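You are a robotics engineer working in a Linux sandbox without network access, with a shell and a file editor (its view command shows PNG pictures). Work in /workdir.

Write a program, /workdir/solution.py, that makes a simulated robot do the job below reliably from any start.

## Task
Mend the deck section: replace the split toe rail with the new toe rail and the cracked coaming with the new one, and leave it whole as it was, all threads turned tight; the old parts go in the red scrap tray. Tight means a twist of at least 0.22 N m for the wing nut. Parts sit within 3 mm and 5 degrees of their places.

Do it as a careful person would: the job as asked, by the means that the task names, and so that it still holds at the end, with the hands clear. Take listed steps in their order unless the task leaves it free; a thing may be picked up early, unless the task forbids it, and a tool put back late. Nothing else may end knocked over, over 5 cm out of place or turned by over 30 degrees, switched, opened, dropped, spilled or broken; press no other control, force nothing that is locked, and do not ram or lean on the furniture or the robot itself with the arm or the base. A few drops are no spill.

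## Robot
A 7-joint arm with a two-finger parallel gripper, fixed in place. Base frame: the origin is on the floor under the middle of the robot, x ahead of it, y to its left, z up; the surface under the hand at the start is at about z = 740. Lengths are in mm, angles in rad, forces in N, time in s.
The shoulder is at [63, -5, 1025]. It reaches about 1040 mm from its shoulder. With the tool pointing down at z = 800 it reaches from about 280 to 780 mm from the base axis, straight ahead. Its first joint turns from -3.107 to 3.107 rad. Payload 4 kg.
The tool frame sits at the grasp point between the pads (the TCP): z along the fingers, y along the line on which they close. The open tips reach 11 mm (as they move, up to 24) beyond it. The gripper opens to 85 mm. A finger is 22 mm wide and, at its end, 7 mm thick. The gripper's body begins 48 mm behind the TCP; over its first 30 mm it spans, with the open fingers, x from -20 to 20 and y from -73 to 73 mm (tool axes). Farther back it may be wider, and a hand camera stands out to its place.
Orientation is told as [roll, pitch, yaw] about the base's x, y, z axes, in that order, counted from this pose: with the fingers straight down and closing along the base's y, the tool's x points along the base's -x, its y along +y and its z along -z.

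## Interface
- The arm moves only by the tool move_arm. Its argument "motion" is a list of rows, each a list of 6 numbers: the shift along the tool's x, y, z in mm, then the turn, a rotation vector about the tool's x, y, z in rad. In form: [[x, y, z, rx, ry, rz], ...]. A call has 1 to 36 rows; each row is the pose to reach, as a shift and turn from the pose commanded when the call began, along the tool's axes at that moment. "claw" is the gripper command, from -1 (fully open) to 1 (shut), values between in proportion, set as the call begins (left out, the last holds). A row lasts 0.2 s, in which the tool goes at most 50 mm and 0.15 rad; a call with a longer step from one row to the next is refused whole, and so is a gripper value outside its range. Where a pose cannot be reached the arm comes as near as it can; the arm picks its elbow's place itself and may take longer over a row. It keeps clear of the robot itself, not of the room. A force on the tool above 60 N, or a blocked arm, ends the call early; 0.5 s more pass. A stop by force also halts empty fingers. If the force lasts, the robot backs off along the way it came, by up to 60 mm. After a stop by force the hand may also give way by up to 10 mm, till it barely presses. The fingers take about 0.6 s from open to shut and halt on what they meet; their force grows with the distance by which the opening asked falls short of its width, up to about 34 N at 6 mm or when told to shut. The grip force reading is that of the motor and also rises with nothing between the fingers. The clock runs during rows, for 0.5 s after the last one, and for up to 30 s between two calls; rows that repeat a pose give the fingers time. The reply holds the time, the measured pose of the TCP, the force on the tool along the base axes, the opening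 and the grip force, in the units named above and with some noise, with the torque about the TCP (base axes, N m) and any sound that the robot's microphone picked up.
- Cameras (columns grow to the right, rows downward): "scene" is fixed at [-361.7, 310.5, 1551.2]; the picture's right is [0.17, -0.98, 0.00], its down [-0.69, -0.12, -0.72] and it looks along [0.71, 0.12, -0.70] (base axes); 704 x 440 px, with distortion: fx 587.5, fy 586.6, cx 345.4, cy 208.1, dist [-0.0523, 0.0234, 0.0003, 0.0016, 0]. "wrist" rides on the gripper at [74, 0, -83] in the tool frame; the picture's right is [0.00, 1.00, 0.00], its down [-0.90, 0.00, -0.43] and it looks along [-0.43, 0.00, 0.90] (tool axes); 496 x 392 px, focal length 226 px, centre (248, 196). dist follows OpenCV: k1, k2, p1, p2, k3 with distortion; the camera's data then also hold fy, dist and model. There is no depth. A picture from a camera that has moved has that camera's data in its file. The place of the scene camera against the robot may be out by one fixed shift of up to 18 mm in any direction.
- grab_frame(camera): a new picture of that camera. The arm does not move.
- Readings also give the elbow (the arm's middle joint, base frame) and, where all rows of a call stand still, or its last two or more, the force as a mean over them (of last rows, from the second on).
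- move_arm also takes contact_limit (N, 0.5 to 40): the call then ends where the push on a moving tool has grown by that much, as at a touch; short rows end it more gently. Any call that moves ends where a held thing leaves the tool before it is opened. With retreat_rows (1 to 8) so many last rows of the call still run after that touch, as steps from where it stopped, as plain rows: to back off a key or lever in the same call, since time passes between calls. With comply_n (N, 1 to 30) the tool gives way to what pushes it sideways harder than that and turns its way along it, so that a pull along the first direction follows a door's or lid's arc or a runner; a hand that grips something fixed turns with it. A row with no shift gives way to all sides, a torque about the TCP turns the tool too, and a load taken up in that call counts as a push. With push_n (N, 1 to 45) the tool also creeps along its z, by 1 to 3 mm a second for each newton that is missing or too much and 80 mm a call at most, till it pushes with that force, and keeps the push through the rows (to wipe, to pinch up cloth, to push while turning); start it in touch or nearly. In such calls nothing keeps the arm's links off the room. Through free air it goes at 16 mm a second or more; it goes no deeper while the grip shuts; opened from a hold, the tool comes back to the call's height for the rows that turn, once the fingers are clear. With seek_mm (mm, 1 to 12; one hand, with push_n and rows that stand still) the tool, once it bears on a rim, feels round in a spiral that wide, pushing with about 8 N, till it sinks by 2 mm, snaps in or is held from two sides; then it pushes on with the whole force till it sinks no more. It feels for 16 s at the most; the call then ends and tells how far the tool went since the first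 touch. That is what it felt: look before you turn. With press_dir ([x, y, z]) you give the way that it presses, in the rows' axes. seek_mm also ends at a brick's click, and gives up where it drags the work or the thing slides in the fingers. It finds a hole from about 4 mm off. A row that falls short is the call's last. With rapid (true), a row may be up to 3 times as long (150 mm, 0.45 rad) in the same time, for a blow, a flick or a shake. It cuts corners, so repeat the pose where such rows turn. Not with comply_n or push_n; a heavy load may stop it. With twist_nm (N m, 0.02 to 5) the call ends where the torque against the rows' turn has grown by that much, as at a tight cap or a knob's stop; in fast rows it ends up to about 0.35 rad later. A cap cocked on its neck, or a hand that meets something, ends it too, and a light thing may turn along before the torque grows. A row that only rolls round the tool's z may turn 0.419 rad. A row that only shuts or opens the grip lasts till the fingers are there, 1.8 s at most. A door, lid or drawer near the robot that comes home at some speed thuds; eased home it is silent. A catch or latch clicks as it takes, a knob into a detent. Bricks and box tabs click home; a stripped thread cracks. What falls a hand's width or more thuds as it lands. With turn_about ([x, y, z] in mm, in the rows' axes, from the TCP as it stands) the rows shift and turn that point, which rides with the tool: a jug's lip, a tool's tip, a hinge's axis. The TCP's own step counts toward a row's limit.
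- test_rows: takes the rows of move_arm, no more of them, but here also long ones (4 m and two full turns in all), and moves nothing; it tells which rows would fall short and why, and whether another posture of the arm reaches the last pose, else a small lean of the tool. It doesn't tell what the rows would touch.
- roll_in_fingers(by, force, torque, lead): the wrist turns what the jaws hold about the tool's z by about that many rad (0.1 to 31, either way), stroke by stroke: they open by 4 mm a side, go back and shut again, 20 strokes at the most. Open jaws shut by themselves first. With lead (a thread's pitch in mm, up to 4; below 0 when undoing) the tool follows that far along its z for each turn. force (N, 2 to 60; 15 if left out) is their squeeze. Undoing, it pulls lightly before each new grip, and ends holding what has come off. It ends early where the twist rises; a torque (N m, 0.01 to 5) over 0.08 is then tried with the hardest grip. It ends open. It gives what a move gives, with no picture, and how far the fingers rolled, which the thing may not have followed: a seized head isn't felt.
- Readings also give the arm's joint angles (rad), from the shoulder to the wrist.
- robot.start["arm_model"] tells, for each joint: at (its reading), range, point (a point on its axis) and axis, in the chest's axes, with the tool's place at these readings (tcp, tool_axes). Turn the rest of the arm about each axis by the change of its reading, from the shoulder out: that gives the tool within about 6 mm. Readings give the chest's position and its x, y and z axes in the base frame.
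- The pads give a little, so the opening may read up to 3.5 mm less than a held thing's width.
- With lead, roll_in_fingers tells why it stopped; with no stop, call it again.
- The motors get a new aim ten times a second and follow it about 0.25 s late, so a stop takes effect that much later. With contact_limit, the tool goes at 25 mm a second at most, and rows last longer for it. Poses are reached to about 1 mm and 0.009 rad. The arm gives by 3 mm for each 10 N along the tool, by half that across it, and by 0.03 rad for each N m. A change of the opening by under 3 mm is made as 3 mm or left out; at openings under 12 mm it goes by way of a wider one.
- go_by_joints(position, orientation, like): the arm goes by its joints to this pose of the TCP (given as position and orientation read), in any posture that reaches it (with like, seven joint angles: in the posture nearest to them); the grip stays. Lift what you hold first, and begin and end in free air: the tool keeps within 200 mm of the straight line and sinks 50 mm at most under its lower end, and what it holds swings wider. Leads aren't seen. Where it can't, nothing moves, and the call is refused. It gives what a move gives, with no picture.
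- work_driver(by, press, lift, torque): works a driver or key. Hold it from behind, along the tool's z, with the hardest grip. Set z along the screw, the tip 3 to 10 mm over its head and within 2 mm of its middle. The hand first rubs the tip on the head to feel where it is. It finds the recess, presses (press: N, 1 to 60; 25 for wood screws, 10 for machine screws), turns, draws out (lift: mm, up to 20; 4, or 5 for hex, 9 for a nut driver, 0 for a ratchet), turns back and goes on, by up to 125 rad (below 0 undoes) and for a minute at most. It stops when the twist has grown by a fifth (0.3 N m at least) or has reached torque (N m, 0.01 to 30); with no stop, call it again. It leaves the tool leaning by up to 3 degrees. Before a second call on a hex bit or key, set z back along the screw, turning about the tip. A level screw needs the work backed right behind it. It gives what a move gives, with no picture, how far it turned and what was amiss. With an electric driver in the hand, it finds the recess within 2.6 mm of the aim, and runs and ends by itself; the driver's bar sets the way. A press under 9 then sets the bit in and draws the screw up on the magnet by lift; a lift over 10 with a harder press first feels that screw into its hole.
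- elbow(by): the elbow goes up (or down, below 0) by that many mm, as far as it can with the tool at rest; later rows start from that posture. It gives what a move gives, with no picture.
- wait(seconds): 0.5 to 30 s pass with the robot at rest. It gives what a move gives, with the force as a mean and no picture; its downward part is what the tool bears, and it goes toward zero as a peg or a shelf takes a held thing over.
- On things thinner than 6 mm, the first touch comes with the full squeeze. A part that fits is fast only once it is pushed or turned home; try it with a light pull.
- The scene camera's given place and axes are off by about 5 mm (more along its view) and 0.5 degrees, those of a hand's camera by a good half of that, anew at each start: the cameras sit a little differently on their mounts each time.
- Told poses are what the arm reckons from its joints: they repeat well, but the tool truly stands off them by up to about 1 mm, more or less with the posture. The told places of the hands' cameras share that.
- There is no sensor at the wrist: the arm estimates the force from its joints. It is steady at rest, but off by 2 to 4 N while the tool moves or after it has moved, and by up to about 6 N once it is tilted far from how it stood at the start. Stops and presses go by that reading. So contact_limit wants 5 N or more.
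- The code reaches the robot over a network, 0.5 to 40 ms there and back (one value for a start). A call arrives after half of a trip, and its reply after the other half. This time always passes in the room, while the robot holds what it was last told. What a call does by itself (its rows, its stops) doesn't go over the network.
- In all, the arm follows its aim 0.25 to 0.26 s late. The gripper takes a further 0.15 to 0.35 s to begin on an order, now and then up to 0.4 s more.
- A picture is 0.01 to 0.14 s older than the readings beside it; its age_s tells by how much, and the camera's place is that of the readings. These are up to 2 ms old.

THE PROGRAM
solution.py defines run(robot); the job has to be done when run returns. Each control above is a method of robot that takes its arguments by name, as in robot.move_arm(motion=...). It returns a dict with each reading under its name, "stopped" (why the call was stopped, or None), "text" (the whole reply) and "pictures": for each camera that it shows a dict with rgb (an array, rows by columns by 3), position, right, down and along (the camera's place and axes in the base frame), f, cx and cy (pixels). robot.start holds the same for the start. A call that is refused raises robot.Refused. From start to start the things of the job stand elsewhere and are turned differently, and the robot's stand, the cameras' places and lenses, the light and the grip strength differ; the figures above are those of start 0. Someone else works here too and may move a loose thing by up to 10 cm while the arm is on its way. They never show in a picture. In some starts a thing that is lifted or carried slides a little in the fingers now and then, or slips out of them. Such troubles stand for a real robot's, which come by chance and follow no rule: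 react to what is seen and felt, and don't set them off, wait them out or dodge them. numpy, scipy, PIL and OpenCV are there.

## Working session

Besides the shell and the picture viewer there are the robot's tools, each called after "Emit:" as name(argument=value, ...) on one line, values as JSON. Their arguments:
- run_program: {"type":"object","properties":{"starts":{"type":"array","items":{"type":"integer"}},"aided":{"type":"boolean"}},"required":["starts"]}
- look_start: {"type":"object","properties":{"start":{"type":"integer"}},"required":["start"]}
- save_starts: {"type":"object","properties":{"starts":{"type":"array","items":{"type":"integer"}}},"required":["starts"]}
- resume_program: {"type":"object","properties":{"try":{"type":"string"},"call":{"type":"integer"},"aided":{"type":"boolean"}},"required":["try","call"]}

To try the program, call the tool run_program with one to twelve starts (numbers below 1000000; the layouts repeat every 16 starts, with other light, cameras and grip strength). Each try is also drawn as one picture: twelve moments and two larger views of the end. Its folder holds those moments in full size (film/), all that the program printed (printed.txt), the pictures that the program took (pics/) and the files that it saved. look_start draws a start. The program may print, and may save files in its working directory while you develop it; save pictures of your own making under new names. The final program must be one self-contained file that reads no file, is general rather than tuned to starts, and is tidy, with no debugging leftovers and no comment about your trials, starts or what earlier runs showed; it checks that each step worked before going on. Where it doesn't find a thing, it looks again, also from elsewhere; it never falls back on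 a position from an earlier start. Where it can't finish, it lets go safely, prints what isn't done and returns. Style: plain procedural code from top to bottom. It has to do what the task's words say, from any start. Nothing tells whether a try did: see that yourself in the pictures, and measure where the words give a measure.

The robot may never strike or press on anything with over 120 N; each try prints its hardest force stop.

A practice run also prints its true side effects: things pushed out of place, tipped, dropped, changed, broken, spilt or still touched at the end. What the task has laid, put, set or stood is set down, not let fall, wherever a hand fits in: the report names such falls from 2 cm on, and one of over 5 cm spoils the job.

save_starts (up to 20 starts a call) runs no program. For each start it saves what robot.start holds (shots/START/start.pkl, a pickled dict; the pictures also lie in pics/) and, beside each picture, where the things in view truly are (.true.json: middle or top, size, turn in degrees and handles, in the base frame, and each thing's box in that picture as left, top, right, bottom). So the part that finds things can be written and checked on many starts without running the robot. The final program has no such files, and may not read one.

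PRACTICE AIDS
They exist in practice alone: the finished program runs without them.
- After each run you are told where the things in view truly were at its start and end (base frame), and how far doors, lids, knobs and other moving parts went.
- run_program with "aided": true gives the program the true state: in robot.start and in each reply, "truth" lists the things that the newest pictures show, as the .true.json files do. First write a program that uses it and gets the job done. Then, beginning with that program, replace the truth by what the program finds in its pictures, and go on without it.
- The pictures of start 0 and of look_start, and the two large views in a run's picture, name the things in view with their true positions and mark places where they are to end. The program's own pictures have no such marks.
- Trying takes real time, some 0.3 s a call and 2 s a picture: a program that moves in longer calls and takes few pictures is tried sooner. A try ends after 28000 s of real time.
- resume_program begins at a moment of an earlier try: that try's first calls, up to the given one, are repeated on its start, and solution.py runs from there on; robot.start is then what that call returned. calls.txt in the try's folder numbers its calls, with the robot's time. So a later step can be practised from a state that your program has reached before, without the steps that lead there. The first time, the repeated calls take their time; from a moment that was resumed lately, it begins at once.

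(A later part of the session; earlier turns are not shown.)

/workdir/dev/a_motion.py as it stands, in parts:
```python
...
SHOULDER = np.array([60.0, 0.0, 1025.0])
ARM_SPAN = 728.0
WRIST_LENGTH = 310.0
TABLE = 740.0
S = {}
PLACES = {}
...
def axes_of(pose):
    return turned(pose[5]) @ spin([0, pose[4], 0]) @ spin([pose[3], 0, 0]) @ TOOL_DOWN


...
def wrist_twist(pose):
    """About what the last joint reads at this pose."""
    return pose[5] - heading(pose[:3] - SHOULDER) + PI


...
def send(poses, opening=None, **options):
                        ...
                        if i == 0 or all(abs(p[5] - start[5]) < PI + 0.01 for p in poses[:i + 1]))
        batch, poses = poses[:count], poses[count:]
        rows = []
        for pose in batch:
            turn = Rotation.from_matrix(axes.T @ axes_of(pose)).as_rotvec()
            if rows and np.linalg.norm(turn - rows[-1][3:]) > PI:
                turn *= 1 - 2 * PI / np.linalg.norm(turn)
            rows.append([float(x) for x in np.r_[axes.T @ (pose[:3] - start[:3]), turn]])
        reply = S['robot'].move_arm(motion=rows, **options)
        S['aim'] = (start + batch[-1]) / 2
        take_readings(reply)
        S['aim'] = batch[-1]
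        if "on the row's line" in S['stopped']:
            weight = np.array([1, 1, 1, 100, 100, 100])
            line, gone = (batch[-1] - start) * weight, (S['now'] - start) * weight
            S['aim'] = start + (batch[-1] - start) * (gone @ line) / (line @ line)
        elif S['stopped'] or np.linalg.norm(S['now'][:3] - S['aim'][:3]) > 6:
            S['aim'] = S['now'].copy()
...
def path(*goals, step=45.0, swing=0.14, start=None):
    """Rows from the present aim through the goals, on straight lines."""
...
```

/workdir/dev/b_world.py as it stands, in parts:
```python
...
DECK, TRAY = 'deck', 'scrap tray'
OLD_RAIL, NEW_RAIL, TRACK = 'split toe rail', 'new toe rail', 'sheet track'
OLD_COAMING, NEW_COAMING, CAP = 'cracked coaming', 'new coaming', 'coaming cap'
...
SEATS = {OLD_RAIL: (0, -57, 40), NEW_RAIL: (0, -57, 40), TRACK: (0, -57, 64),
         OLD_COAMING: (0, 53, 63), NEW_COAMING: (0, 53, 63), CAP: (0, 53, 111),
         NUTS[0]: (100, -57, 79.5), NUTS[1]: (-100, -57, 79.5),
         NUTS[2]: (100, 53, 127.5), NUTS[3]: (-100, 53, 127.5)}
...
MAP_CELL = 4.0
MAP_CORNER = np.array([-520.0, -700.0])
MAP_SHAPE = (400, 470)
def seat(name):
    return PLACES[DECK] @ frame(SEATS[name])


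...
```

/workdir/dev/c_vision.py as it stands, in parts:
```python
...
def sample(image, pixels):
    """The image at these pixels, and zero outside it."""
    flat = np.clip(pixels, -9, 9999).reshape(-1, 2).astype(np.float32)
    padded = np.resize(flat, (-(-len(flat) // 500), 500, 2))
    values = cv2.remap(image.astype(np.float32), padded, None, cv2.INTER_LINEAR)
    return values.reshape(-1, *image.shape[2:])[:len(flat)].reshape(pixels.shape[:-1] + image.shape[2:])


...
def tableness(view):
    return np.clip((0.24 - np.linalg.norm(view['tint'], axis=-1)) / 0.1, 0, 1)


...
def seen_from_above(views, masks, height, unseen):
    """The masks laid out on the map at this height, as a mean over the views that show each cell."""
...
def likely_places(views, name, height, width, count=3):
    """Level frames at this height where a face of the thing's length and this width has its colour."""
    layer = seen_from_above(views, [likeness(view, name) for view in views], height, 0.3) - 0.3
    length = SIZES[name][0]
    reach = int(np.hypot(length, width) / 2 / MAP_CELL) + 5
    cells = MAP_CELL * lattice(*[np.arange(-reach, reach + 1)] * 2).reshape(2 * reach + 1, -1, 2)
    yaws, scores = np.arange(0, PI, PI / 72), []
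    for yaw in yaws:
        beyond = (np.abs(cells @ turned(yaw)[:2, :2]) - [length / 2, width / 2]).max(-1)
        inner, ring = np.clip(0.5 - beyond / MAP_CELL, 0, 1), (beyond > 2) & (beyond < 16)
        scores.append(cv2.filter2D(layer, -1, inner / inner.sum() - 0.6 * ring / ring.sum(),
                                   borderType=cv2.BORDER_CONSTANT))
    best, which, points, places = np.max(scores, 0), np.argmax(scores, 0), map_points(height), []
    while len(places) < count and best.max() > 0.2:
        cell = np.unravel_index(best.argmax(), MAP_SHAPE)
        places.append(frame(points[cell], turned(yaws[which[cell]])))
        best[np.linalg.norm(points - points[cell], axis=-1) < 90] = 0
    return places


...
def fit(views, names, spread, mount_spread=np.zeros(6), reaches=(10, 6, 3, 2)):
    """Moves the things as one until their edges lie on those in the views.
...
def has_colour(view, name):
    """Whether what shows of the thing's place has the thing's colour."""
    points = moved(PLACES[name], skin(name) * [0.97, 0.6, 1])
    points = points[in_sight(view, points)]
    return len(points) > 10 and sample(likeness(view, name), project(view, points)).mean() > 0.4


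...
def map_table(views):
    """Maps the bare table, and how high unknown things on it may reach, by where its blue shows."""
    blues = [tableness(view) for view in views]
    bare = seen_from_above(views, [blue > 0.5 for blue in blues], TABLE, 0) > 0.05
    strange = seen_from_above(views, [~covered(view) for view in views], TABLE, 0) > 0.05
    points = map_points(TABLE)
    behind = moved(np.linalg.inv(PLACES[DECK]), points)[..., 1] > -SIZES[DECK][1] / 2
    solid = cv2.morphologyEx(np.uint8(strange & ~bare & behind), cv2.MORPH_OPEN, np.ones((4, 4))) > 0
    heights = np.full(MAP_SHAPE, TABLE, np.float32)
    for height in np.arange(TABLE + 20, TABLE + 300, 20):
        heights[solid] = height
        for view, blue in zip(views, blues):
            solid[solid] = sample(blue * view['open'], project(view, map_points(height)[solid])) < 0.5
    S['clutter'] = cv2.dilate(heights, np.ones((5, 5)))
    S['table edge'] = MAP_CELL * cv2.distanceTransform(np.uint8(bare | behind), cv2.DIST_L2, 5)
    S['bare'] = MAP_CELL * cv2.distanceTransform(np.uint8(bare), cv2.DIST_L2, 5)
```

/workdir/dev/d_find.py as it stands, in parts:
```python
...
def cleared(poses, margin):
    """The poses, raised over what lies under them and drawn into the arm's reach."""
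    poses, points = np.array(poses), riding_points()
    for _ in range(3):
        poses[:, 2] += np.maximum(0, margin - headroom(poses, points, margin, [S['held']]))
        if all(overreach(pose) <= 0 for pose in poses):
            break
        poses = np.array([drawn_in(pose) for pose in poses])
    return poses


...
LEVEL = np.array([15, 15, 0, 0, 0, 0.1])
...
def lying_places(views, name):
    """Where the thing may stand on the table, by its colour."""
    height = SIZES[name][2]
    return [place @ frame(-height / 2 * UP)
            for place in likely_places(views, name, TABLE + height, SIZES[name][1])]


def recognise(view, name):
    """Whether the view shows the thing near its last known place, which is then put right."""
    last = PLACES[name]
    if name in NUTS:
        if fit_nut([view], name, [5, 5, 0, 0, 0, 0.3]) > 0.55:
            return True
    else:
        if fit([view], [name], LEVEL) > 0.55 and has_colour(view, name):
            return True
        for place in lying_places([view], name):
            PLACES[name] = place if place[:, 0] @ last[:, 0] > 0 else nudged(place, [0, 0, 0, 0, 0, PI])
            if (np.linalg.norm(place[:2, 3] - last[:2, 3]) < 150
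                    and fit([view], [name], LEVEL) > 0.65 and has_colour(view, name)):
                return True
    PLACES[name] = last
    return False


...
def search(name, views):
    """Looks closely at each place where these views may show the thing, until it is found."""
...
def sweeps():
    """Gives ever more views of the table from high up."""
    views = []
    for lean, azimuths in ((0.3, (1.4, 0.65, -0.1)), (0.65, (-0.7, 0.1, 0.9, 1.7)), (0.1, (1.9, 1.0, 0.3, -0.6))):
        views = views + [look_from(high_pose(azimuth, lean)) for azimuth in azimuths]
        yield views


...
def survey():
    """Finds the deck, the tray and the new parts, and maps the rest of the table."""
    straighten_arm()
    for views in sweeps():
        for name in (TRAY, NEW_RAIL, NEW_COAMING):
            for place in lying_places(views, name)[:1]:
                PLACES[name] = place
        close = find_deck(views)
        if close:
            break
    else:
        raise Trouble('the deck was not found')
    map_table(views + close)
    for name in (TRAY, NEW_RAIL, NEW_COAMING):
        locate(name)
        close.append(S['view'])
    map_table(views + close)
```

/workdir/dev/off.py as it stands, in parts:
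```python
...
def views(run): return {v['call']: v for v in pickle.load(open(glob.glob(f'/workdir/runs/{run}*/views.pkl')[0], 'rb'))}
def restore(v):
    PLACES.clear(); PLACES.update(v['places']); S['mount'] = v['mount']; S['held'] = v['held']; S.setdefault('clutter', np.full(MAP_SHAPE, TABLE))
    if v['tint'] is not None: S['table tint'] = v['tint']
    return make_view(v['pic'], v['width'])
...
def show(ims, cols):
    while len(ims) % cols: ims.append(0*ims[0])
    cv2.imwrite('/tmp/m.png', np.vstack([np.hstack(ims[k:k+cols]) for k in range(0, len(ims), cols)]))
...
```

```bash
cd /workdir/dev && cat e_handle.py f_job.py
```

```text
# ---------------------------------------------------------------- picking up and setting down

NUT_GRIP = 16.0
CAMERA_IN_TOOL = np.array([75.0, 0.0, -85.0])


def grasps(name):
    """The ways to grip an upright thing from above: a cost and the tool's frame in the thing's frame."""
    if name in NUTS:
        return [(20 * abs(skew), tool_frame(np.array([0, 0, NUT_GRIP, 0, 0, side + skew])))
                for side in (0, PI) for skew in (0, -0.3, 0.3)]
    _, width, height = SIZES[name]
    found = []
    for side, shift, lean in itertools.product((0, PI), (0, 10, 20, 35, 50, -10, -20, -35, -50),
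                                               (0, 0.15, 0.3, 0.45)):
        lowest = 1.5 - height / 2 + tip_reach(width) * np.cos(lean) + 11 * np.sin(lean)
        grasp = tool_frame(np.array([-shift * np.cos(side), 0, max(height / 2 - 3, lowest), 0, lean, side]))
        hole = moved(np.linalg.inv(grasp), [-HOLE_AT * np.cos(side), 0, height / 2]) - CAMERA_IN_TOOL
        hidden = hole[0] > 0.08 * hole[2]
        found.append(((shift / 20) ** 2 + 3 * hidden + (lean / (0.2 if height < 20 else 0.5)) ** 2, grasp))
    return found


def lift_needed(name, where):
    """How far the thing has to rise from there to be clear of its neighbours."""
    points = moved(where, skin(name, 14))
    return max(20, (ground(points, 12, [name]) - points[:, 2]).max() + 14)


def hand_fits(pose, name, opening):
    """Whether the hand can reach the pose from above, and open and shut there."""
    points = np.vstack([hand_points(opening), hand_points(SIZES[name][1])])
    return in_reach(pose) and headroom([pose], points, 2.5, [name])[0] > 0.5


def plan_grasp(name, targets):
    """The best grip that suits both where the thing is and one of the targets, with that target."""
    options, lift = [], lift_needed(name, PLACES[name])
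    for rank, target in enumerate(targets):
        drop = lift_needed(name, target)
        for cost, grasp in grasps(name):
            here, there = pose_at(PLACES[name] @ grasp), pose_at(target @ grasp)
            if in_reach(raised(here, lift)) and in_reach(raised(there, drop)):
                turn = abs(there[5] - here[5]) + 0.5 * (abs(wrist_twist(here)) + abs(wrist_twist(there)))
                for spare in (24, 16, 9):
                    options.append((cost + 0.5 * turn + 0.05 * rank + 40 / spare, len(options),
                                    grasp, target, SIZES[name][1] + spare, here, there))
    for _, _, grasp, target, opening, here, there in sorted(options)[:1500]:
        if hand_fits(here, name, opening) and hand_fits(there, name, opening):
            return grasp, target, opening
    return None


def both_ways(targets):
    return [nudged(target, [0, 0, 0, 0, 0, flip]) for target in targets for flip in (0, PI)]


def lower(depth, limit, step=2.0):
    """Goes down until the hand feels a push; returns how far short of the depth it ended."""
    goal = raised(S['aim'], -depth)
    go(goal, step=step, contact_limit=limit)
    return S['now'][2] - goal[2]


def pick_up(name, targets):
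    """Grips the thing so that it can go to one of the targets, and returns that target."""
    plan = plan_grasp(name, targets)
    if plan is None:
        raise Trouble('no grip on the %s suits both its place and its goal' % name)
    grasp, target, opening = plan
    set_opening(opening)
    planned = PLACES[name]
    clear = SIZES[name][2] / 2 - grasp[2, 3] + tip_reach(opening) + 16
    travel(raised(pose_at(planned @ grasp), clear), 8)
    if not recognise(snap(), name) or np.abs(PLACES[name] - planned).max() > 6:
        raise Trouble('the %s is not where it was' % name)
    pose = pose_at(PLACES[name] @ grasp)
    go(raised(pose, clear - 6))
    if not go(pose, step=5, contact_limit=12) and S['now'][2] > pose[2] + 2.5:
        raise Trouble('the fingers struck something at the %s' % name)
    set_opening(0)
    if abs(S['width'] - SIZES[name][1] + 0.5) > 2.5:
        raise Trouble('the fingers did not close on the %s' % name)
    offset = np.linalg.inv(PLACES[name] @ grasp) @ tool_frame(S['now'])
    S.update(held=name, opening=opening, grasp=grasp @ frame(offset[:3, 3] * [1, 0, 1]))
    return target


def check_in_hand():
    """Looks how the held bar sits between the fingers, where it may have slid or tipped."""
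    name = S['held']
    view, before = snap(), PLACES[name]
    for shift in (0, -12, 12):
        PLACES[name] = nudged(before, [shift, 0, 0, 0, 0, 0])
        if fit([view], [name], [6, 1, 6, 0, 0.06, 0.01], reaches=(16, 10, 6, 3, 2)) > 0.55:
            slide = np.linalg.inv(before) @ PLACES[name]
            tip = Rotation.from_matrix(slide[:3, :3]).as_rotvec()[1]
            tip = tip if abs(tip) > 0.018 else 0.0
            before = nudged(before, [slide[0, 3], 0, slide[2, 3], 0, tip, 0])
            break
    PLACES[name] = before
    S['grasp'] = np.linalg.inv(before) @ tool_frame(S['now'])


def carry_to(target):
    """Brings the held thing over the target, clear of all that stands there."""
    name = S['held']
    height = lift_needed(name, target)
    travel(raised(pose_at(target @ S['grasp']), height))
    if name in BARS:
        check_in_hand()
        go(raised(pose_at(target @ S['grasp']), height))


def let_go():
    """Opens the fingers and lifts them clear of what they held."""
    name, S['held'] = S['held'], None
    set_opening(S['opening'])
    top = moved(PLACES[name], skin(name))[:, 2].max()
    go(raised(S['aim'], max(10, top + tip_reach(S['opening']) + 14 - S['aim'][2])))


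def set_down(target):
    """Puts the held thing down at the target and lets go once it stands."""
    name = S['held']
    carry_to(target)
    for _ in range(2):
        short = lower(S['now'][2] - pose_at(target @ S['grasp'])[2] + 8, 8, step=3)
        if short < 13:
            break
    if short > (26 if name in NUTS else 16):
        go(raised(S['aim'], 15))
        raise Trouble('something is in the way under the %s' % name)
    let_go()
    PLACES[name] = target


def free_spots(name, near, count, kept=None):
    """Places on the bare table where the thing can wait, the nearest to this point first."""
    deck, margin = PLACES[DECK], 18 if name in NUTS else 10
    base = skin(name, 20)
    base = base[base[:, 2] < 0.01 - SIZES[name][2] / 2]
    height = TABLE + SIZES[name][2] / 2 - deck[2, 3]
    places = moved(deck, lattice(np.arange(-500, 501, 10), np.arange(-200, 301, 6), [height]))
    feet = places[:, None] + base @ deck[:3, :3].T
    free = on_map(S['bare'], feet).min(1) > margin
    if kept is not None:
        free &= (np.abs(moved(np.linalg.inv(kept), places))[:, :2] > [200, 60]).any(1)
    edge = on_map(S['table edge'], feet).min(1)
    cost = np.linalg.norm(places - near, axis=1) + 2 * np.maximum(0, 45 - edge)
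    plain = [grasp for _, grasp in sorted(grasps(name), key=lambda pair: pair[0])[:6 if name in NUTS else 2]]
    spots = []
    for index in sorted(np.flatnonzero(free), key=cost.__getitem__):
        spot = frame(places[index], deck[:3, :3])
        poses = [pose for pose in (pose_at(spot @ grasp) for grasp in plain) if in_reach(raised(pose, 70))]
        if (2 * len(poses) >= len(plain) and ground(feet[index], margin, [name]).max() <= TABLE
                and all(hand_fits(pose, name, SIZES[name][1] + 28) for pose in poses)):
            spots.append(spot)
            if len(spots) == count:
                break
    return spots


def park(near, kept=None):
    """Sets what the hand holds down on a free spot of the table."""
    name = S['held']
    options = [(abs(pose_at(spot @ S['grasp'])[5] - S['aim'][5]) + 0.1 * (rank // 2), rank, spot)
               for rank, spot in enumerate(both_ways(free_spots(name, near, 30, kept)))]
    for _, _, spot in sorted(options):
        if hand_fits(pose_at(spot @ S['grasp']), name, S['opening']):
            return set_down(spot)
    raise Trouble('there is no free spot for the %s' % name)


def tray_spots(name):
    """Places in the tray where the part can stand."""
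    tray, spots = PLACES[TRAY], []
    for across in (36, -36, 46, -46, 20, -20, 0, 60, -60):
        height = TRAY_FLOOR + (SIZES[name][2] - SIZES[TRAY][2]) / 2
        spot = nudged(tray, [across, 0, height, 0, 0, PI / 2])
        if ground(moved(spot, skin(name)), 6, [name]).max() < TABLE + TRAY_FLOOR + 1:
            spots.append(spot)
    return both_ways(sorted(spots[:2], key=lambda spot: np.linalg.norm(spot[:2, 3] - PLACES[DECK][:2, 3]))
                     + spots[2:])


def feel_for_holes():
    """Feels round on top of the studs until the held thing sinks onto them."""
    down = axes_of(S['aim']).T @ -UP
    reply = S['robot'].move_arm(motion=[[0.0] * 6] * 2, push_n=10, seek_mm=5, press_dir=[float(x) for x in down])
    take_readings(reply)
    S['aim'] = S['now'].copy()


def onto_studs(target):
    """Lowers the held bar over both its studs, down to its seat, and lets go."""
    name = S['held']
    over = stud_top(name) - (target[2, 3] - SIZES[name][2] / 2)

    def height():
        return PLACES[name][2, 3] - target[2, 3]

    for _ in range(3):
        carry_to(target)
        lower(height() - over + 9, 14)
        if height() > over - 5:
            feel_for_holes()
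        if height() < over - 5:
            for _ in range(3):
                if height() > 2.5:
                    lower(height() + 5, 14, step=5)
            if height() < 4:
                let_go()
                PLACES[name] = target
                return
        go(raised(S['aim'], over + 14 - height()), step=20)
    raise Trouble('the %s does not go over its studs' % name)


# ---------------------------------------------------------------- the wing nuts

PITCH = 1.25
THREAD = 8.0
TIGHT = 0.6
TURNING_GAP = 50.0


def stroke_ends(nut, height, yaw):
    """The two hand poses, half a turn apart, between which this nut is worked: the lesser yaw first."""
    pose = hand(seat(nut)[:3, 3] + (NUT_GRIP + height) * UP, yaw)
    if wrist_twist(pose) > 0:
        pose[5] -= PI
    return pose, pose + np.r_[0, 0, 0, 0, 0, PI]


def turn_to(pose, swing=0.4, **options):
    return send(path(pose, swing=swing), **options)


def grip_nut(nut):
    set_opening(0)
    if not 12.5 < S['width'] < 19:
        raise Trouble('the fingers did not close on the %s' % nut)


def comes_loose():
    """Pulls lightly at the gripped nut, and tells whether it follows."""
    pose, before = S['aim'], S['now'][2]
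    go(raised(pose, 2.5))
    if S['now'][2] - before > 1.4:
        return True
    go(pose)
    return False


def align_deck(nut, touches):
    """Sets the deck's frame by where the jaws, which centre themselves on a nut, have felt its stud."""
    across = np.array([axes_of(pose)[:2, 1] for pose in touches])
    along = (across * np.array(touches)[:, :2]).sum(1)
    S['felt'][nut] = np.linalg.lstsq(across, along, rcond=None)[0]
    pair = [other for other in S['felt'] if SEATS[other][1] == SEATS[nut][1]]
    deck, felt = PLACES[DECK].copy(), np.array([S['felt'][other] for other in pair])
    if len(pair) == 2:
        deck[:3, :3] = turned(heading((felt[0] - felt[1]) * SEATS[pair[0]][0]))
    deck[:2, 3] += (felt - moved(deck, [SEATS[other] for other in pair])[:, :2]).mean(0)
    if np.abs(deck - PLACES[DECK]).max() < 4:
        PLACES[DECK] = deck


def unscrew(nut):
    """Undoes the nut by half turns, and lifts it off its stud."""
    yaw, touches = heading(PLACES[nut][:, 0]), []
    risen = PLACES[nut][2, 3] - seat(nut)[2, 3]
    set_opening(TURNING_GAP)
    travel(raised(stroke_ends(nut, risen, yaw)[0], 30), 8)
    if lower(30, 12, step=5) > 3:
        raise Trouble('the fingers struck something at the %s' % nut)
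    for stroke in range(26):
        grip_nut(nut)
        start = stroke_ends(nut, risen, yaw)[0]
        risen = min(risen + PITCH / 2, THREAD)
        end = stroke_ends(nut, risen, yaw)[1]
        if stroke in (1, 2):
            touches.append(S['now'])
            turn_to((start + end) / 2)
            touches.append(S['now'])
        turn_to(end)
        PLACES[nut] = frame(seat(nut)[:3, 3] + risen * UP, turned(yaw))
        if stroke == 2:
            align_deck(nut, touches + [S['now']])
        if risen > THREAD - 1.5 and comes_loose():
            S.update(held=nut, opening=44.0, grasp=tool_frame(np.array([0, 0, NUT_GRIP, 0, 0, 0])))
            S['screwed'].discard(nut)
            go(raised(S['aim'], 20), step=10)
            return
        set_opening(TURNING_GAP)
        turn_to(stroke_ends(nut, risen, yaw)[0])
    raise Trouble('the %s does not come off' % nut)


def start_thread(nut, target):
    """Sets the held nut on its stud and gives it a half turn; it then has to hold against a pull."""
    def height():
        return PLACES[nut][2, 3] - target[2, 3]

    for _ in range(3):
        carry_to(target)
        if S['width'] < 12.5:
            break
        lower(height() - THREAD + 5, 8, step=1.5)
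        if height() > THREAD + 3:
            feel_for_holes()
        turn_to(S['aim'] - np.r_[0, 0, PITCH / 2, 0, 0, PI])
        if not comes_loose():
            S['held'] = None
            S['screwed'].add(nut)
            return
        go(raised(S['aim'], 25), step=10)
    raise Trouble('the %s does not take the thread' % nut)


def tighten(nut):
    """Runs the nut, which the hand is at, down by half turns until it is tight."""
    yaw, height = heading(PLACES[DECK][:, 0]), THREAD - PITCH / 2
    for _ in range(22):
        set_opening(TURNING_GAP)
        turn_to(stroke_ends(nut, height, yaw)[1])
        grip_nut(nut)
        height = max(height - PITCH / 2, 0)
        end = stroke_ends(nut, height, yaw)[0]
        while not turn_to(end, swing=0.1 if height < 1.5 else 0.3, twist_nm=TIGHT):
            further = S['aim'] - np.r_[0, 0, 0, 0, 0, 0.45]
            if not turn_to(further, swing=0.07, twist_nm=TIGHT - 0.1):
                PLACES[nut] = frame(seat(nut)[:3, 3], turned(S['aim'][5]))
                set_opening(TURNING_GAP)
                go(raised(S['aim'], 35))
                if height > 2.5:
                    raise Trouble('the %s binds before it is down' % nut)
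                return
    raise Trouble('the %s does not get tight' % nut)


# ---------------------------------------------------------------- the job

def take_off_nut(nut):
    if nut in S['screwed']:
        strip = TRACK if nut in NUTS[:2] else CAP
        kept = free_spots(strip, seat(strip)[:3, 3], 1)
        unscrew(nut)
        park(seat(nut)[:3, 3], *kept)
    locate(nut)


def take_off_strip(name):
    locate(name)
    if PLACES[name][2, 3] > TABLE + 20:
        set_down(pick_up(name, both_ways(free_spots(name, seat(name)[:3, 3], 4))))


def scrap(name):
    locate(TRAY)
    locate(name)
    target = pick_up(name, tray_spots(name))
    within = np.linalg.inv(PLACES[TRAY]) @ target
    carry_to(target)
    if not recognise(S['view'], TRAY):
        locate(TRAY)
    set_down(PLACES[TRAY] @ within)
    locate(name)


def fit_bar(name):
    locate(name)
    onto_studs(pick_up(name, both_ways([seat(name)])))


def fit_nut_on(nut):
    locate(nut)
    targets = both_ways([seat(nut)])
    pick_up(nut, targets)
    start_thread(nut, max(targets, key=lambda target: pose_at(target @ S['grasp'])[5]))
    tighten(nut)


def back_off():
    """Frees the hand after a step went wrong; what it still holds is set down first."""
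    if S['held']:
        park(S['aim'][:3])
    set_opening(TURNING_GAP)
    go(drawn_in(raised(S['aim'], 50)))


def steps():
    for old, new, strip, nuts in ((OLD_RAIL, NEW_RAIL, TRACK, NUTS[:2]), (OLD_COAMING, NEW_COAMING, CAP, NUTS[2:])):
        yield from [(take_off_nut, nut) for nut in nuts]
        yield from [(take_off_strip, strip), (scrap, old), (fit_bar, new), (fit_bar, strip)]
        yield from [(fit_nut_on, nut) for nut in nuts]


def do_step(step, name):
    for attempt in range(4):
        try:
            return step(name)
        except Trouble as trouble:
            print(trouble)
            back_off()
    raise Trouble('gave up')


def begin(robot):
    start = robot.start
    PLACES.clear()
    S.clear()
    S.update(robot=robot, held=None, screwed=set(NUTS), felt={}, mount=np.zeros(6),
             clutter=np.full(MAP_SHAPE, TABLE),
             aim=pose_of(np.array(start['position'], float), axes_of([0, 0, 0, *start['orientation']])))
    take_readings(start)


def run(robot):
    begin(robot)
    survey()
    for step, name in steps():
        do_step(step, name)
    travel(high_pose(0.6, 0.3))
```

```bash
cd /workdir/dev && cat harness.py build.py ed.py off.py lg.py
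```

```text
import pickle, time, traceback, functools, os
np.set_printoptions(precision=1, suppress=True, linewidth=220)
DEV = dict(calls=0, truth={}, depth=0, t=0, views=[])
def log(*a):
    if 'f' not in DEV: DEV['f'] = open('log.txt', 'w')
    print(f"{DEV['calls']:4d} {DEV['t']:6.0f} " + ' ' * DEV['depth'], *a, file=DEV['f'], flush=True)
class Spy:
    def __init__(self, robot): self.r = robot; self.start = robot.start; self.Refused = robot.Refused
    def __getattr__(self, k):
        def call(**kw):
            DEV['calls'] += 1
            r = getattr(self.r, k)(**kw); DEV['t'] = r.get('t', 0); DEV['reply'] = r
            if 'truth' in r: DEV['truth'] = r['truth']
            if k == 'grab_frame': DEV['pic'] = r['pictures']['wrist']
            extra = [l for l in r['text'].split('\n') if any(w in l for w in ('sound', 'short', 'thud', 'crack', 'click'))]
            if r['stopped'] and 'as much' not in r['stopped'] or extra: log('!', k, (r['stopped'] or '')[:70], r['position'], 'w', r['gripper_width'], [e[:110] for e in extra])
            return r
        return call
def truth_error(name):
    if name not in PLACES: return 'gone'
    key = 'wing nut' if name in NUTS else 'red scrap tray' if name == TRAY else name
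    ts = [t for t in DEV['truth'] if t['name'] == key and 'centre' in t]
    F = PLACES[name]
    own = np.linalg.inv(PLACES[DECK]) @ F if DECK in PLACES else F
    s = f"at {own[:3,3]} yaw {np.degrees(heading(own[:,0])):.0f} up {F[2,2]:.2f}"
    if not ts: return s
    t = min(ts, key=lambda t: np.linalg.norm(F[:3,3] - t['centre']))
    return s + f" err {F[:3,:3].T @ (F[:3,3] - t['centre'])} {np.degrees(wrap(heading(F[:,0]) - np.radians(t['yaw']), PI)):.1f} tilt {t['tilt']}"
def traced(fn, show=None, enter=False):
    f = globals()[fn]
    @functools.wraps(f)
    def g(*a, **k):
        names = [x for x in a if isinstance(x, str)] + [x[0] for x in a if isinstance(x, list) and x and isinstance(x[0], str)] or [S.get('held')]
        if enter: log('>', fn, names[0])
        DEV['depth'] += enter; t0 = time.process_time()
        try: r = f(*a, **k)
        except Trouble as e: log('TROUBLE', fn, e); raise
        finally: DEV['depth'] -= enter
        if show: log(fn, names[0], show(r, names[0]), f'[{time.process_time() - t0:.1f}s]' if time.process_time() - t0 > 3 else '')
        return r
    globals()[fn] = g
_make_view = make_view
def make_view(picture, opening):
    DEV['views'].append(dict(call=DEV['calls'], pic=picture, width=opening, truth=DEV['truth'], places=dict(PLACES), mount=S['mount'], tint=S.get('table tint'), held=S.get('held')))
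    return _make_view(picture, opening)
for fn in ('fit', 'fit_nut'): traced(fn, lambda r, n: f"q {r:.2f} {truth_error(n)}")
traced('plan_grasp', lambda r, n: r and f"shift {r[0][:3,3]} lean {pose_at(r[0])[4]:.2f} open {r[2]} twist {wrist_twist(pose_at(PLACES[n] @ r[0])):.1f} {wrist_twist(pose_at(r[1] @ r[0])):.1f}")
traced('lower', lambda r, n: f"short {r:.1f} w {S['width']} {'touch' if S['stopped'] else ''} " + (truth_error(n) if n else ''))
traced('feel_for_holes', lambda r, n: truth_error(n))
traced('align_deck', lambda r, n: f"{S['felt'][n]} {PLACES[DECK][:2,3]} {np.degrees(heading(PLACES[DECK][:,0])):.2f}")
traced('tighten', lambda r, n: truth_error(n))
traced('free_spots', lambda r, n: f"{len(r)} {r and (np.linalg.inv(PLACES[DECK]) @ r[0])[:2,3]}")
traced('find_deck', lambda r, n: f"{S['mount'][:3]} {np.degrees(S['mount'][3:])} {truth_error(CAP)}")
for fn in TRACE: traced(fn, enter=True)
_do_step = do_step
def do_step(step, name):
    DEV['step'] = DEV.get('step', -1) + 1
    if DEV['step'] < DEV.get('skip', 0): return
    if DEV['step'] >= STOP_AT: raise SystemExit
    pickle.dump((DEV['calls'], {k: v for k, v in S.items() if k not in ('robot', 'view')}, dict(PLACES)), open(f"step{DEV['step']:02d}.pkl", 'wb'))
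    log('=== STEP', DEV['step'], step.__name__, name)
    return _do_step(step, name)
_run, _begin = run, begin
def run(robot):
    global survey, begin
    if RESUME:
        DEV['calls'], s, p = pickle.load(open(f'/workdir/runs/{RESUME[0]}/step{RESUME[1]:02d}.pkl', 'rb')); DEV['skip'] = RESUME[1]
        def begin(r): _begin(r); S.update(s); PLACES.update(p)
        def survey(): pass
    try: _run(Spy(robot))
    except SystemExit: pass
    except Exception: log(traceback.format_exc()); print('CRASH', traceback.format_exc()[-300:])
    finally:
        if KEEP: pickle.dump(DEV['views'], open('views.pkl', 'wb'))
"""build.py [final] [resume=RUN:STEP] [stop=N] [extra=file]"""
import sys, glob, pickle
o = dict(a.split('=') if '=' in a else (a, 1) for a in sys.argv[1:])
src = ''.join(open(f).read() for f in sorted(glob.glob('/workdir/dev/[a-h]_*.py')))
if 'final' not in o:
    r = o.get('resume'); r = r and (r.split(':')[0], int(r.split(':')[1]))
    if r: print('call', pickle.load(open(f'/workdir/runs/{r[0]}/step{r[1]:02d}.pkl', 'rb'))[0])
    src += f"\nRESUME = {r!r}\nSTOP_AT = {o.get('stop', 99)}\nKEEP = True\nTRACE = ['pick_up', 'onto_studs', 'start_thread', 'set_down', 'back_off', 'search']\n" + open('/workdir/dev/harness.py').read()
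    if 'extra' in o: src += open(o['extra']).read()
open('/workdir/solution.py', 'w').write(src)
compile(src, 'solution.py', 'exec')
import re, glob
def put(text):
    """Replaces each top-level function of this text in the file that has it; new ones go before the next known one."""
    parts = re.split(r'\n\n\n(?=def )', text.strip('\n'))
    pending = ''
    for p in parts:
        name = re.match(r'def (\w+)', p).group(1)
        for f in sorted(glob.glob('/workdir/dev/[a-h]_*.py')):
            s = open(f).read()
            m = re.search(r'^def %s\(.*?(?=\n\n\n|\n*\Z)' % name, s, flags=re.S | re.M)
            if m:
                open(f, 'w').write(s[:m.start()] + pending + p + s[m.end():]); pending = ''; break
        else: pending += p + '\n\n\n'
    assert not pending, pending[:60]
def sub(old, new):
    hits = [(f, open(f).read()) for f in glob.glob('/workdir/dev/[a-h]_*.py')]
    assert sum(s.count(old) for f, s in hits) == 1, (sum(s.count(old) for f, s in hits), old)
    for f, s in hits:
        if old in s: open(f, 'w').write(s.replace(old, new))
def drop(name):
    for f in glob.glob('/workdir/dev/[a-h]_*.py'):
        s = open(f).read(); open(f, 'w').write(re.sub(r'^def %s\(.*?\n\n\n' % name, '', s, count=1, flags=re.S | re.M))
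import pickle, time, sys, glob
for f in sorted(glob.glob('/workdir/dev/[a-h]_*.py')): exec(open(f).read())
np.set_printoptions(precision=2, suppress=True, linewidth=200)
def views(run): return {v['call']: v for v in pickle.load(open(glob.glob(f'/workdir/runs/{run}*/views.pkl')[0], 'rb'))}
def restore(v):
    PLACES.clear(); PLACES.update(v['places']); S['mount'] = v['mount']; S['held'] = v['held']; S.setdefault('clutter', np.full(MAP_SHAPE, TABLE))
    if v['tint'] is not None: S['table tint'] = v['tint']
    return make_view(v['pic'], v['width'])
def draw(v, view, names, z=2):
    im = cv2.resize(np.ascontiguousarray(v['pic']['rgb'][..., ::-1]), None, fx=z, fy=z, interpolation=cv2.INTER_CUBIC)
    for n in names:
        P = moved(PLACES[n], np.vstack(nut_pieces()) if n in NUTS else outline(n)[:, :3])
        if n not in NUTS: P = P[in_sight(view, P)]
        for x, y in (project(view, P) if len(P) else []): cv2.circle(im, (int(round(z*x+z/2-.5)), int(round(z*y+z/2-.5))), 1, (0,255,0), -1)
    cv2.putText(im, str(v['call']), (4,14), 0, .5, (0,255,255), 1)
    return im
def show(ims, cols):
    while len(ims) % cols: ims.append(0*ims[0])
    cv2.imwrite('/tmp/m.png', np.vstack([np.hstack(ims[k:k+cols]) for k in range(0, len(ims), cols)]))
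def true_frame(v, name):
    key = 'wing nut' if name in NUTS else 'red scrap tray' if name == TRAY else name
    t = min([t for t in v['truth'] if t['name'] == key and 'centre' in t], key=lambda t: np.linalg.norm(PLACES[name][:3,3] - t['centre']))
    return frame(t['centre'], turned(np.radians(t['yaw'])))
"""lg.py RUN [from to] : a terse view of a run's log"""
import sys, glob, re
for d in sorted(glob.glob(f'/workdir/runs/{sys.argv[1]}*')):
    L = open(d + '/log.txt').read().split('\n'); print('##', d.split('/')[-1], L[-2][:12])
    if len(sys.argv) > 2:
        for l in L:
            m = re.match(r'\s*(\d+) ', l)
            if l and (not m or int(sys.argv[2]) <= int(m.group(1)) <= int(sys.argv[3])): print(re.sub(r' +', ' ', l)[:190])
        continue
    step = ''
    for l in L:
        if '=== STEP' in l: step = l.split('STEP')[1].split()[0]; continue
        q = re.search(r' q ([\d.]+)', l); e = re.search(r'err \[([^\]]*)\]', l)
        big = e and max(abs(float(x)) for x in e.group(1).split()[:2]) > (4.5 if 'tray' in l else 2.2)
        if (any(k in l for k in ('TROUBLE', ' ! ', 'feel_for', 'Error', 'File', 'search', 's]', 'NOTE')) or big or (q and float(q.group(1)) < .6 and ' deck ' not in l)):
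            print('s' + step, re.sub(r' +', ' ', l)[:170])
    print('tight:', [re.search(r'yaw (-?\d+).*', l).group(1) for l in L if ' tighten ' in l and 'yaw' in l], 'steps', step)
```

View /workdir/start0/pics/000_scene.png

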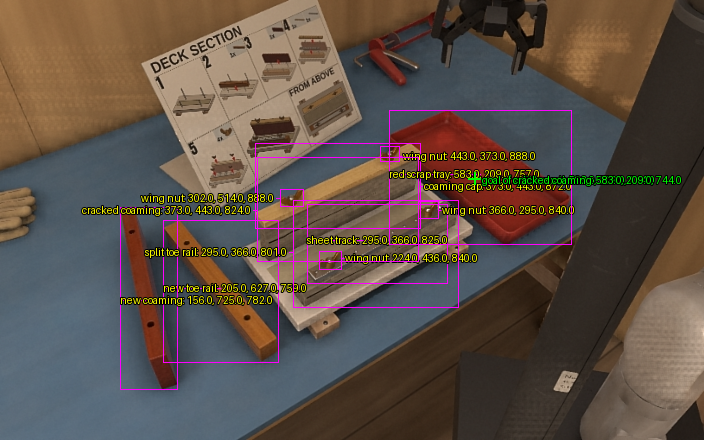

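```bash
cd /workdir && ls runs | tail -20; python dev/lg.py 016_start0 | head -60; ls runs/016_start0
```

```text
009_start2
009_start3
009_start5
009_start7
009_start9
010_start0
010_start11
010_start12
010_start14
010_start15
010_start4
010_start7
010_start9
011_start0
012_start0
013_start0
014_start0
015_start0
016_start0
016_start4
## 016_start0 
s  28 0 fit new toe rail q 0.15 at [ 723. -367.9 -2. ] yaw 133 up 1.00 err [-982. -409.3 0. ] 39.8 tilt 0 
s  37 0 > search new toe rail
s2  214 376 ! move_arm stopped in row 4: the held thing left the tool; the commanded pose is [267.2, 368.3, 880.6] w 0.0 []
s2  214 376 TROUBLE set_down the sheet track slipped out of the fingers
s2  219 0 fit sheet track q 0.26 at [ 1.7 -78.6 99.7] yaw 0 up 1.00 err [ 1.9 -21.7 35.8] 0.2 tilt 0 
s2  219 0 fit sheet track q 1.00 at [-62.2 -84.7 -16. ] yaw 0 up 1.00 err [-62. -27.7 -80. ] 0.3 tilt 0 
s2  228 0 > search sheet track
s2  231 0 fit sheet track q 0.09 at [ 753.1 -427.1 -16. ] yaw 141 up 1.00 err [-816.9 -193.2 -80. ] -39.4 tilt 0 
s2  234 0 fit sheet track q 0.09 at [ 758.6 -429.1 -16. ] yaw 139 up 1.00 err [-817.4 -215.4 -80. ] -40.8 tilt 0 
s2  235 404 ! move_arm [308.8, -67.3, 931.5] w 49.6 ['out of reach, approached as far as the arm can: row 11 (row 11: joint 4 at its end (1 is at the shoulder); sho']
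s2  File "solution.py", line 1261, in run
s2  File "solution.py", line 1184, in run
s2  File "solution.py", line 1253, in do_step
s2  File "solution.py", line 1163, in do_step
s2  File "solution.py", line 1115, in take_off_strip
s2  File "solution.py", line 711, in locate
s2  if not any(search(name, views) for views in sweeps()):
s2  File "solution.py", line 711, in <genexpr>
s2  if not any(search(name, views) for views in sweeps()):
s2  File "solution.py", line 1227, in g
s2  File "solution.py", line 693, in search
s2  File "solution.py", line 686, in look_at
s2  File "solution.py", line 623, in look_from
s2  File "solution.py", line 617, in travel
s2  File "solution.py", line 178, in go
s2  File "solution.py", line 150, in send
s2  File "solution.py", line 1203, in call
tight: [] steps 2
calls.txt
film
film.png
log.txt
pics
printed.txt
solution.py
step00.pkl
step01.pkl
step02.pkl
views.pkl
```

```bash
cd /workdir && cat > /tmp/e1.py <<'EOF'
import sys; sys.path.insert(0,'/workdir/dev'); from ed import *
sub("""    padded = np.resize(flat, (-(-len(flat) // 500), 500, 2))""", """    padded = np.resize(flat, (len(flat) // 500 + 1, 500, 2))""")
put('''
def wrist_of(pose):
    """Where the wrist is, seen from the shoulder."""
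    return pose[:3] - WRIST_LENGTH * axes_of(pose)[:, 2] - SHOULDER


def overreach(pose):
    return np.linalg.norm(wrist_of(pose)) - ARM_SPAN


def cramped(pose):
    wrist = wrist_of(pose)
    return np.linalg.norm(pose[:2]) < 290 or np.linalg.norm(wrist) < 255 or np.linalg.norm(wrist[:2]) < 170


def in_reach(pose):
    return overreach(pose) <= 0 and not cramped(pose) and abs(wrist_twist(pose)) < 2.65


def drawn_in(pose):
    """The pose, moved toward the robot or away from it as far as the arm's reach asks."""
    pose = np.array(pose, float)
    inward = np.r_[SHOULDER[:2] - pose[:2], 0, 0, 0, 0]
    inward *= 3 / np.linalg.norm(inward)
    while overreach(pose) > 0 and not cramped(pose):
        pose += inward
    while cramped(pose):
        pose -= inward
    return pose
''')
sub("""        reply = S['robot'].move_arm(motion=rows, **options)
        S['aim'] = (start + batch[-1]) / 2""", """        reply = S['robot'].move_arm(motion=rows, **options)
        S['aim'] = (start + batch[-1]) / 2""")
sub("""            S['aim'] = S['now'].copy()
        if S['stopped']:
            return False""", """            S.update(aim=S['now'].copy(), stopped=S['stopped'] or 'it fell short')
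        if S['stopped']:
            return False""")
sub("if all(overreach(pose) <= 0 for pose in poses):", "if all(overreach(pose) <= 0 and not cramped(pose) for pose in poses):")
sub("""    while len(places) < count and best.max() > 0.2:""", """    best *= S['table']
    while len(places) < count and best.max() > 0.2:""")
put('''
def outline_table(views):
    """Marks the table on the map, as the hull of all that shows its blue."""
    blue = seen_from_above(views, [tableness(view) > 0.5 for view in views], TABLE, 0) > 0.3
    cells = np.argwhere(cv2.erode(np.uint8(blue), np.ones((5, 5))))[:, ::-1].astype(np.int32)
    S['table'] = np.zeros(MAP_SHAPE, np.uint8)
    if len(cells):
        cv2.fillConvexPoly(S['table'], cv2.convexHull(cells), 1)


def likely_places(views, name, height, width, count=3):
''' + re.search(r'def likely_places\(.*?\n(.*?)\n\n\n', open('/workdir/dev/c_vision.py').read(), re.S).group(1))
sub("""    for views in sweeps():
        for name in (TRAY, NEW_RAIL, NEW_COAMING):""", """    for views in sweeps():
        outline_table(views)
        for name in (TRAY, NEW_RAIL, NEW_COAMING):""")
sub("""        if fit([view], [name], LEVEL) > 0.55 and has_colour(view, name):
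            return True
""", """        if fit([view], [name], LEVEL) > 0.55 and has_colour(view, name):
            return True
        if name in SEATS:
            PLACES[name] = seat(name)
            if fit([view], [name], LEVEL) > 0.65 and has_colour(view, name):
                return True
""")
EOF
python /tmp/e1.py && cat > /tmp/t.py <<'EOF'
exec(open('/workdir/dev/off.py').read())
ims=[]
for r in ['016_start0','016_start4','010_start7','010_start11','010_start14','010_start15']:
    V=views(r); vs=[]
    for c in sorted(V)[:3]:
        v=V[c]; v.setdefault('held',None); v.setdefault('tint',None); v.setdefault('places',{}); v.setdefault('mount',np.zeros(6))
        vs.append(restore(v))
    outline_table(vs)
    rgb=np.dstack([seen_from_above(vs,[V[c]['pic']['rgb'][...,k] for c in sorted(V)[:3]],TABLE,0) for k in (2,1,0)])
    im=np.uint8(rgb*(0.4+0.6*S['table'][...,None])).copy()
    for n in (TRAY,NEW_RAIL,NEW_COAMING):
        for i,p in enumerate(lying_places(vs,n)):
            c=(p[:2,3]-MAP_CORNER)/MAP_CELL; cv2.putText(im,n[4]+str(i),(int(c[1]),int(c[0])),0,.4,(0,255,255),1)
    ims.append(im)
show(ims,3)
EOF
python /tmp/t.py
```

```text
Traceback (most recent call last):
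  File "/tmp/t.py", line 4, in <module>
    V=views(r); vs=[]
  File "<string>", line 4, in views
TypeError: list indices must be integers or slices, not str
```

View /tmp/m.png

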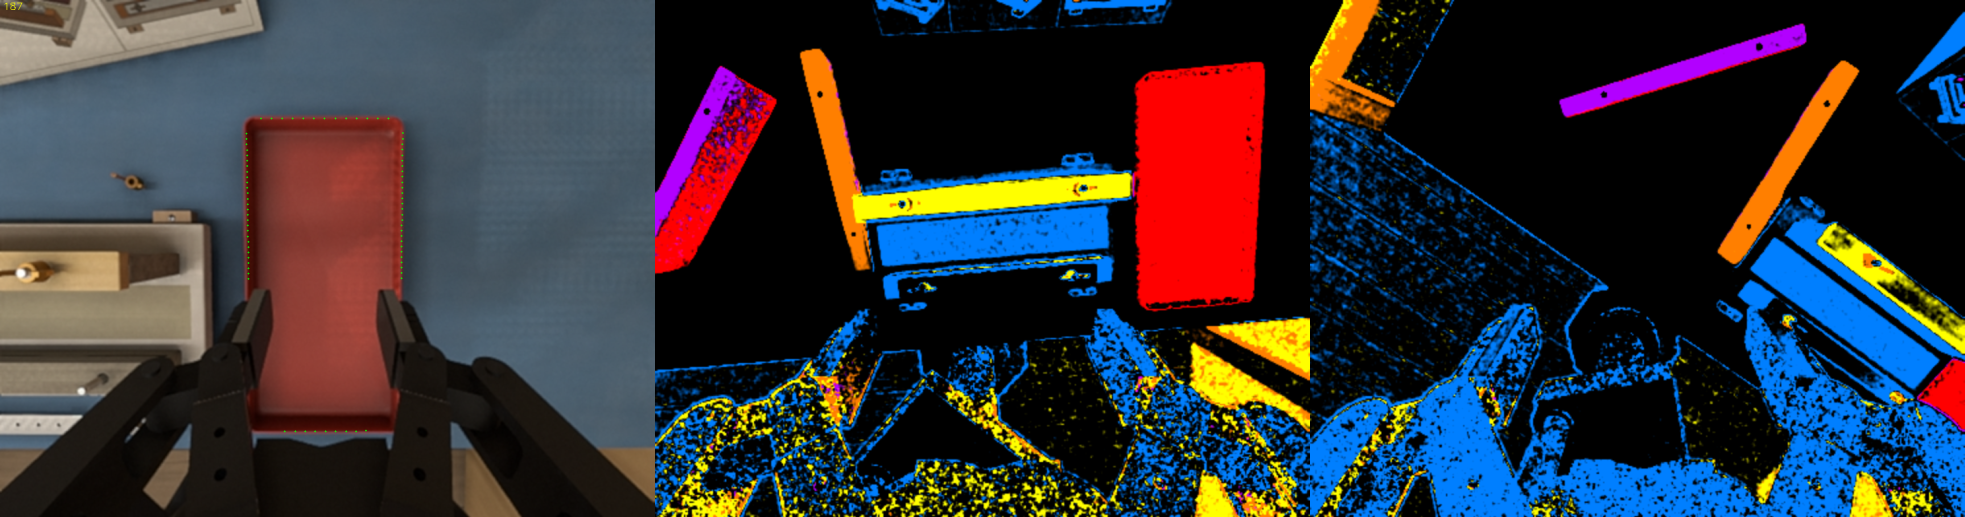

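```bash
cd /workdir && sed -i "s/for r in \[.*\]:/for r in ['016_start0','016_start4']:/; s/show(ims,3)/show(ims,2)/" /tmp/t.py && python /tmp/t.py && python dev/build.py
```

```text
(no output)
```

View /tmp/m.png

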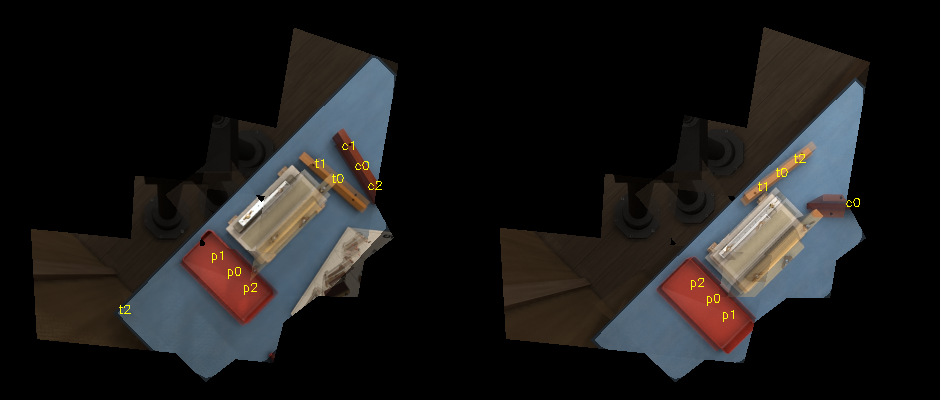

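```bash
cd /workdir && cat > /tmp/e1.py <<'EOF'
import sys; sys.path.insert(0,'/workdir/dev'); from ed import *
sub("""    S['table'] = np.zeros(MAP_SHAPE, np.uint8)
""", "")
sub("""        outline_table(views)
        for name in (TRAY""", """        for name in (TRAY""")
sub("""        yield views
""", """        outline_table(views)
        yield views
""")
sub("""    blues = [tableness(view) for view in views]
""", """    outline_table(views)
    blues = [tableness(view) for view in views]
""")
sub("clutter=np.full(MAP_SHAPE, TABLE),", "clutter=np.full(MAP_SHAPE, TABLE), table=np.zeros(MAP_SHAPE, np.uint8),")
EOF
python /tmp/e1.py && python dev/build.py && sed -i "s/S.setdefault('clutter', np.full(MAP_SHAPE, TABLE))/S.setdefault('clutter', np.full(MAP_SHAPE, TABLE)); S.setdefault('table', np.ones(MAP_SHAPE, np.uint8))/" dev/off.py
```

```text
(no output)
```

Emit:
run_program(starts=[1,4], aided=true)

```text
start 1: the program ran to its end; ended at 451 s after 272 calls; force stops 0; side effects: none; picture: runs/017_start1/film.png
truly, at the start (base frame, mm): new toe rail middle [271.0, 483.0, 759.0], turned 47.0 degrees; sheet track middle [401.0, 260.0, 825.0], turned -45.0 degrees; new coaming middle [276.0, 670.0, 782.0], turned 67.0 degrees; coaming cap middle [479.0, 337.0, 872.0], turned -45.0 degrees; wing nut middle [330.0, 330.0, 840.0], turned -45.0 degrees; wing nut middle [472.0, 189.0, 840.0], turned -45.0 degrees; wing nut middle [408.0, 408.0, 888.0], turned -45.0 degrees; wing nut middle [549.0, 267.0, 888.0], turned -45.0 degrees; split toe rail middle [401.0, 260.0, 801.0], turned -45.0 degrees; cracked coaming middle [479.0, 337.0, 824.0], turned -45.0 degrees; red scrap tray top [689.0, 103.0, 744.0], turned -45.0 degrees
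truly, at the end (base frame, mm): new toe rail middle [401.0, 259.0, 801.0], turned -45.0 degrees; sheet track middle [401.0, 259.0, 825.0], turned -45.0 degrees; new coaming middle [276.0, 670.0, 782.0], turned 67.0 degrees; coaming cap middle [479.0, 337.0, 872.0], turned -45.0 degrees; wing nut middle [480.0, 479.0, 751.0], turned 112.0 degrees; wing nut middle [623.0, 340.0, 751.0], turned 113.0 degrees; wing nut middle [549.0, 267.0, 888.0], turned -45.0 degrees; split toe rail middle [664.0, 129.0, 763.0], turned 45.0 degrees; cracked coaming middle [479.0, 337.0, 824.0], turned -45.0 degrees; red scrap tray top [689.0, 103.0, 744.0], turned -45.0 degrees; red scrap tray middle [689.0, 103.0, 757.0], turned -45.0 degrees
the wing nut 1 slipped out of the fingers
CRASH laces
    layer = seen_from_above(views, [likeness(view, name) for view in views], height, 0.3) - 0.3
                                    ~~~~~~~~^^^^^^^^^^^^
  File "solution.py", line 378, in likeness
    dull, rich, near = COLOURS[name]
                       ~~~~~~~^^^^^^
KeyError: 'wing nut 1'

start 4: the program ran to its end; ended at 1153 s after 598 calls; force stops 0; side effects: edge coaming is still touched; picture: runs/017_start4/film.png
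truly, at the start (base frame, mm): new toe rail middle [181.0, 524.0, 759.0], turned -52.0 degrees; sheet track middle [401.0, 401.0, 825.0], turned -45.0 degrees; new coaming middle [302.0, 805.0, 782.0], turned 89.0 degrees; coaming cap middle [479.0, 479.0, 872.0], turned -45.0 degrees; wing nut middle [330.0, 472.0, 840.0], turned -45.0 degrees; wing nut middle [472.0, 330.0, 840.0], turned -45.0 degrees; wing nut middle [408.0, 549.0, 888.0], turned -45.0 degrees; wing nut middle [549.0, 408.0, 888.0], turned -45.0 degrees; split toe rail middle [401.0, 401.0, 801.0], turned -45.0 degrees; cracked coaming middle [479.0, 479.0, 824.0], turned -45.0 degrees; red scrap tray top [689.0, 244.0, 744.0], turned -45.0 degrees
truly, at the end (base frame, mm): new toe rail middle [401.0, 401.0, 801.0], turned -45.0 degrees; sheet track middle [402.0, 400.0, 825.0], turned -45.0 degrees; new coaming middle [82.0, 723.0, 792.0], turned 135.0 degrees; coaming cap middle [190.0, 698.0, 746.0], turned -45.0 degrees; wing nut middle [330.0, 472.0, 840.0], turned 89.0 degrees; wing nut middle [472.0, 330.0, 840.0], turned 96.0 degrees; wing nut middle [220.0, 579.0, 751.0], turned 141.0 degrees; wing nut middle [373.0, 303.0, 751.0], turned -68.0 degrees; split toe rail middle [664.0, 270.0, 763.0], turned -135.0 degrees; cracked coaming middle [716.0, 219.0, 786.0], turned -135.0 degrees
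the new coaming does not go over its studs
CRASH carry_to
    travel(raised(pose_at(target @ S['grasp']), height))
    ~~~~~~^^^^^^^^^^^^^^^^^^^^^^^^^^^^^^^^^^^^^^^^^^^^^^
  File "solution.py", line 639, in travel
    raise Trouble('the arm was stopped on its way: ' + S['stopped'])
<run_path>.Trouble: the arm was stopped on its way: it fell short
```

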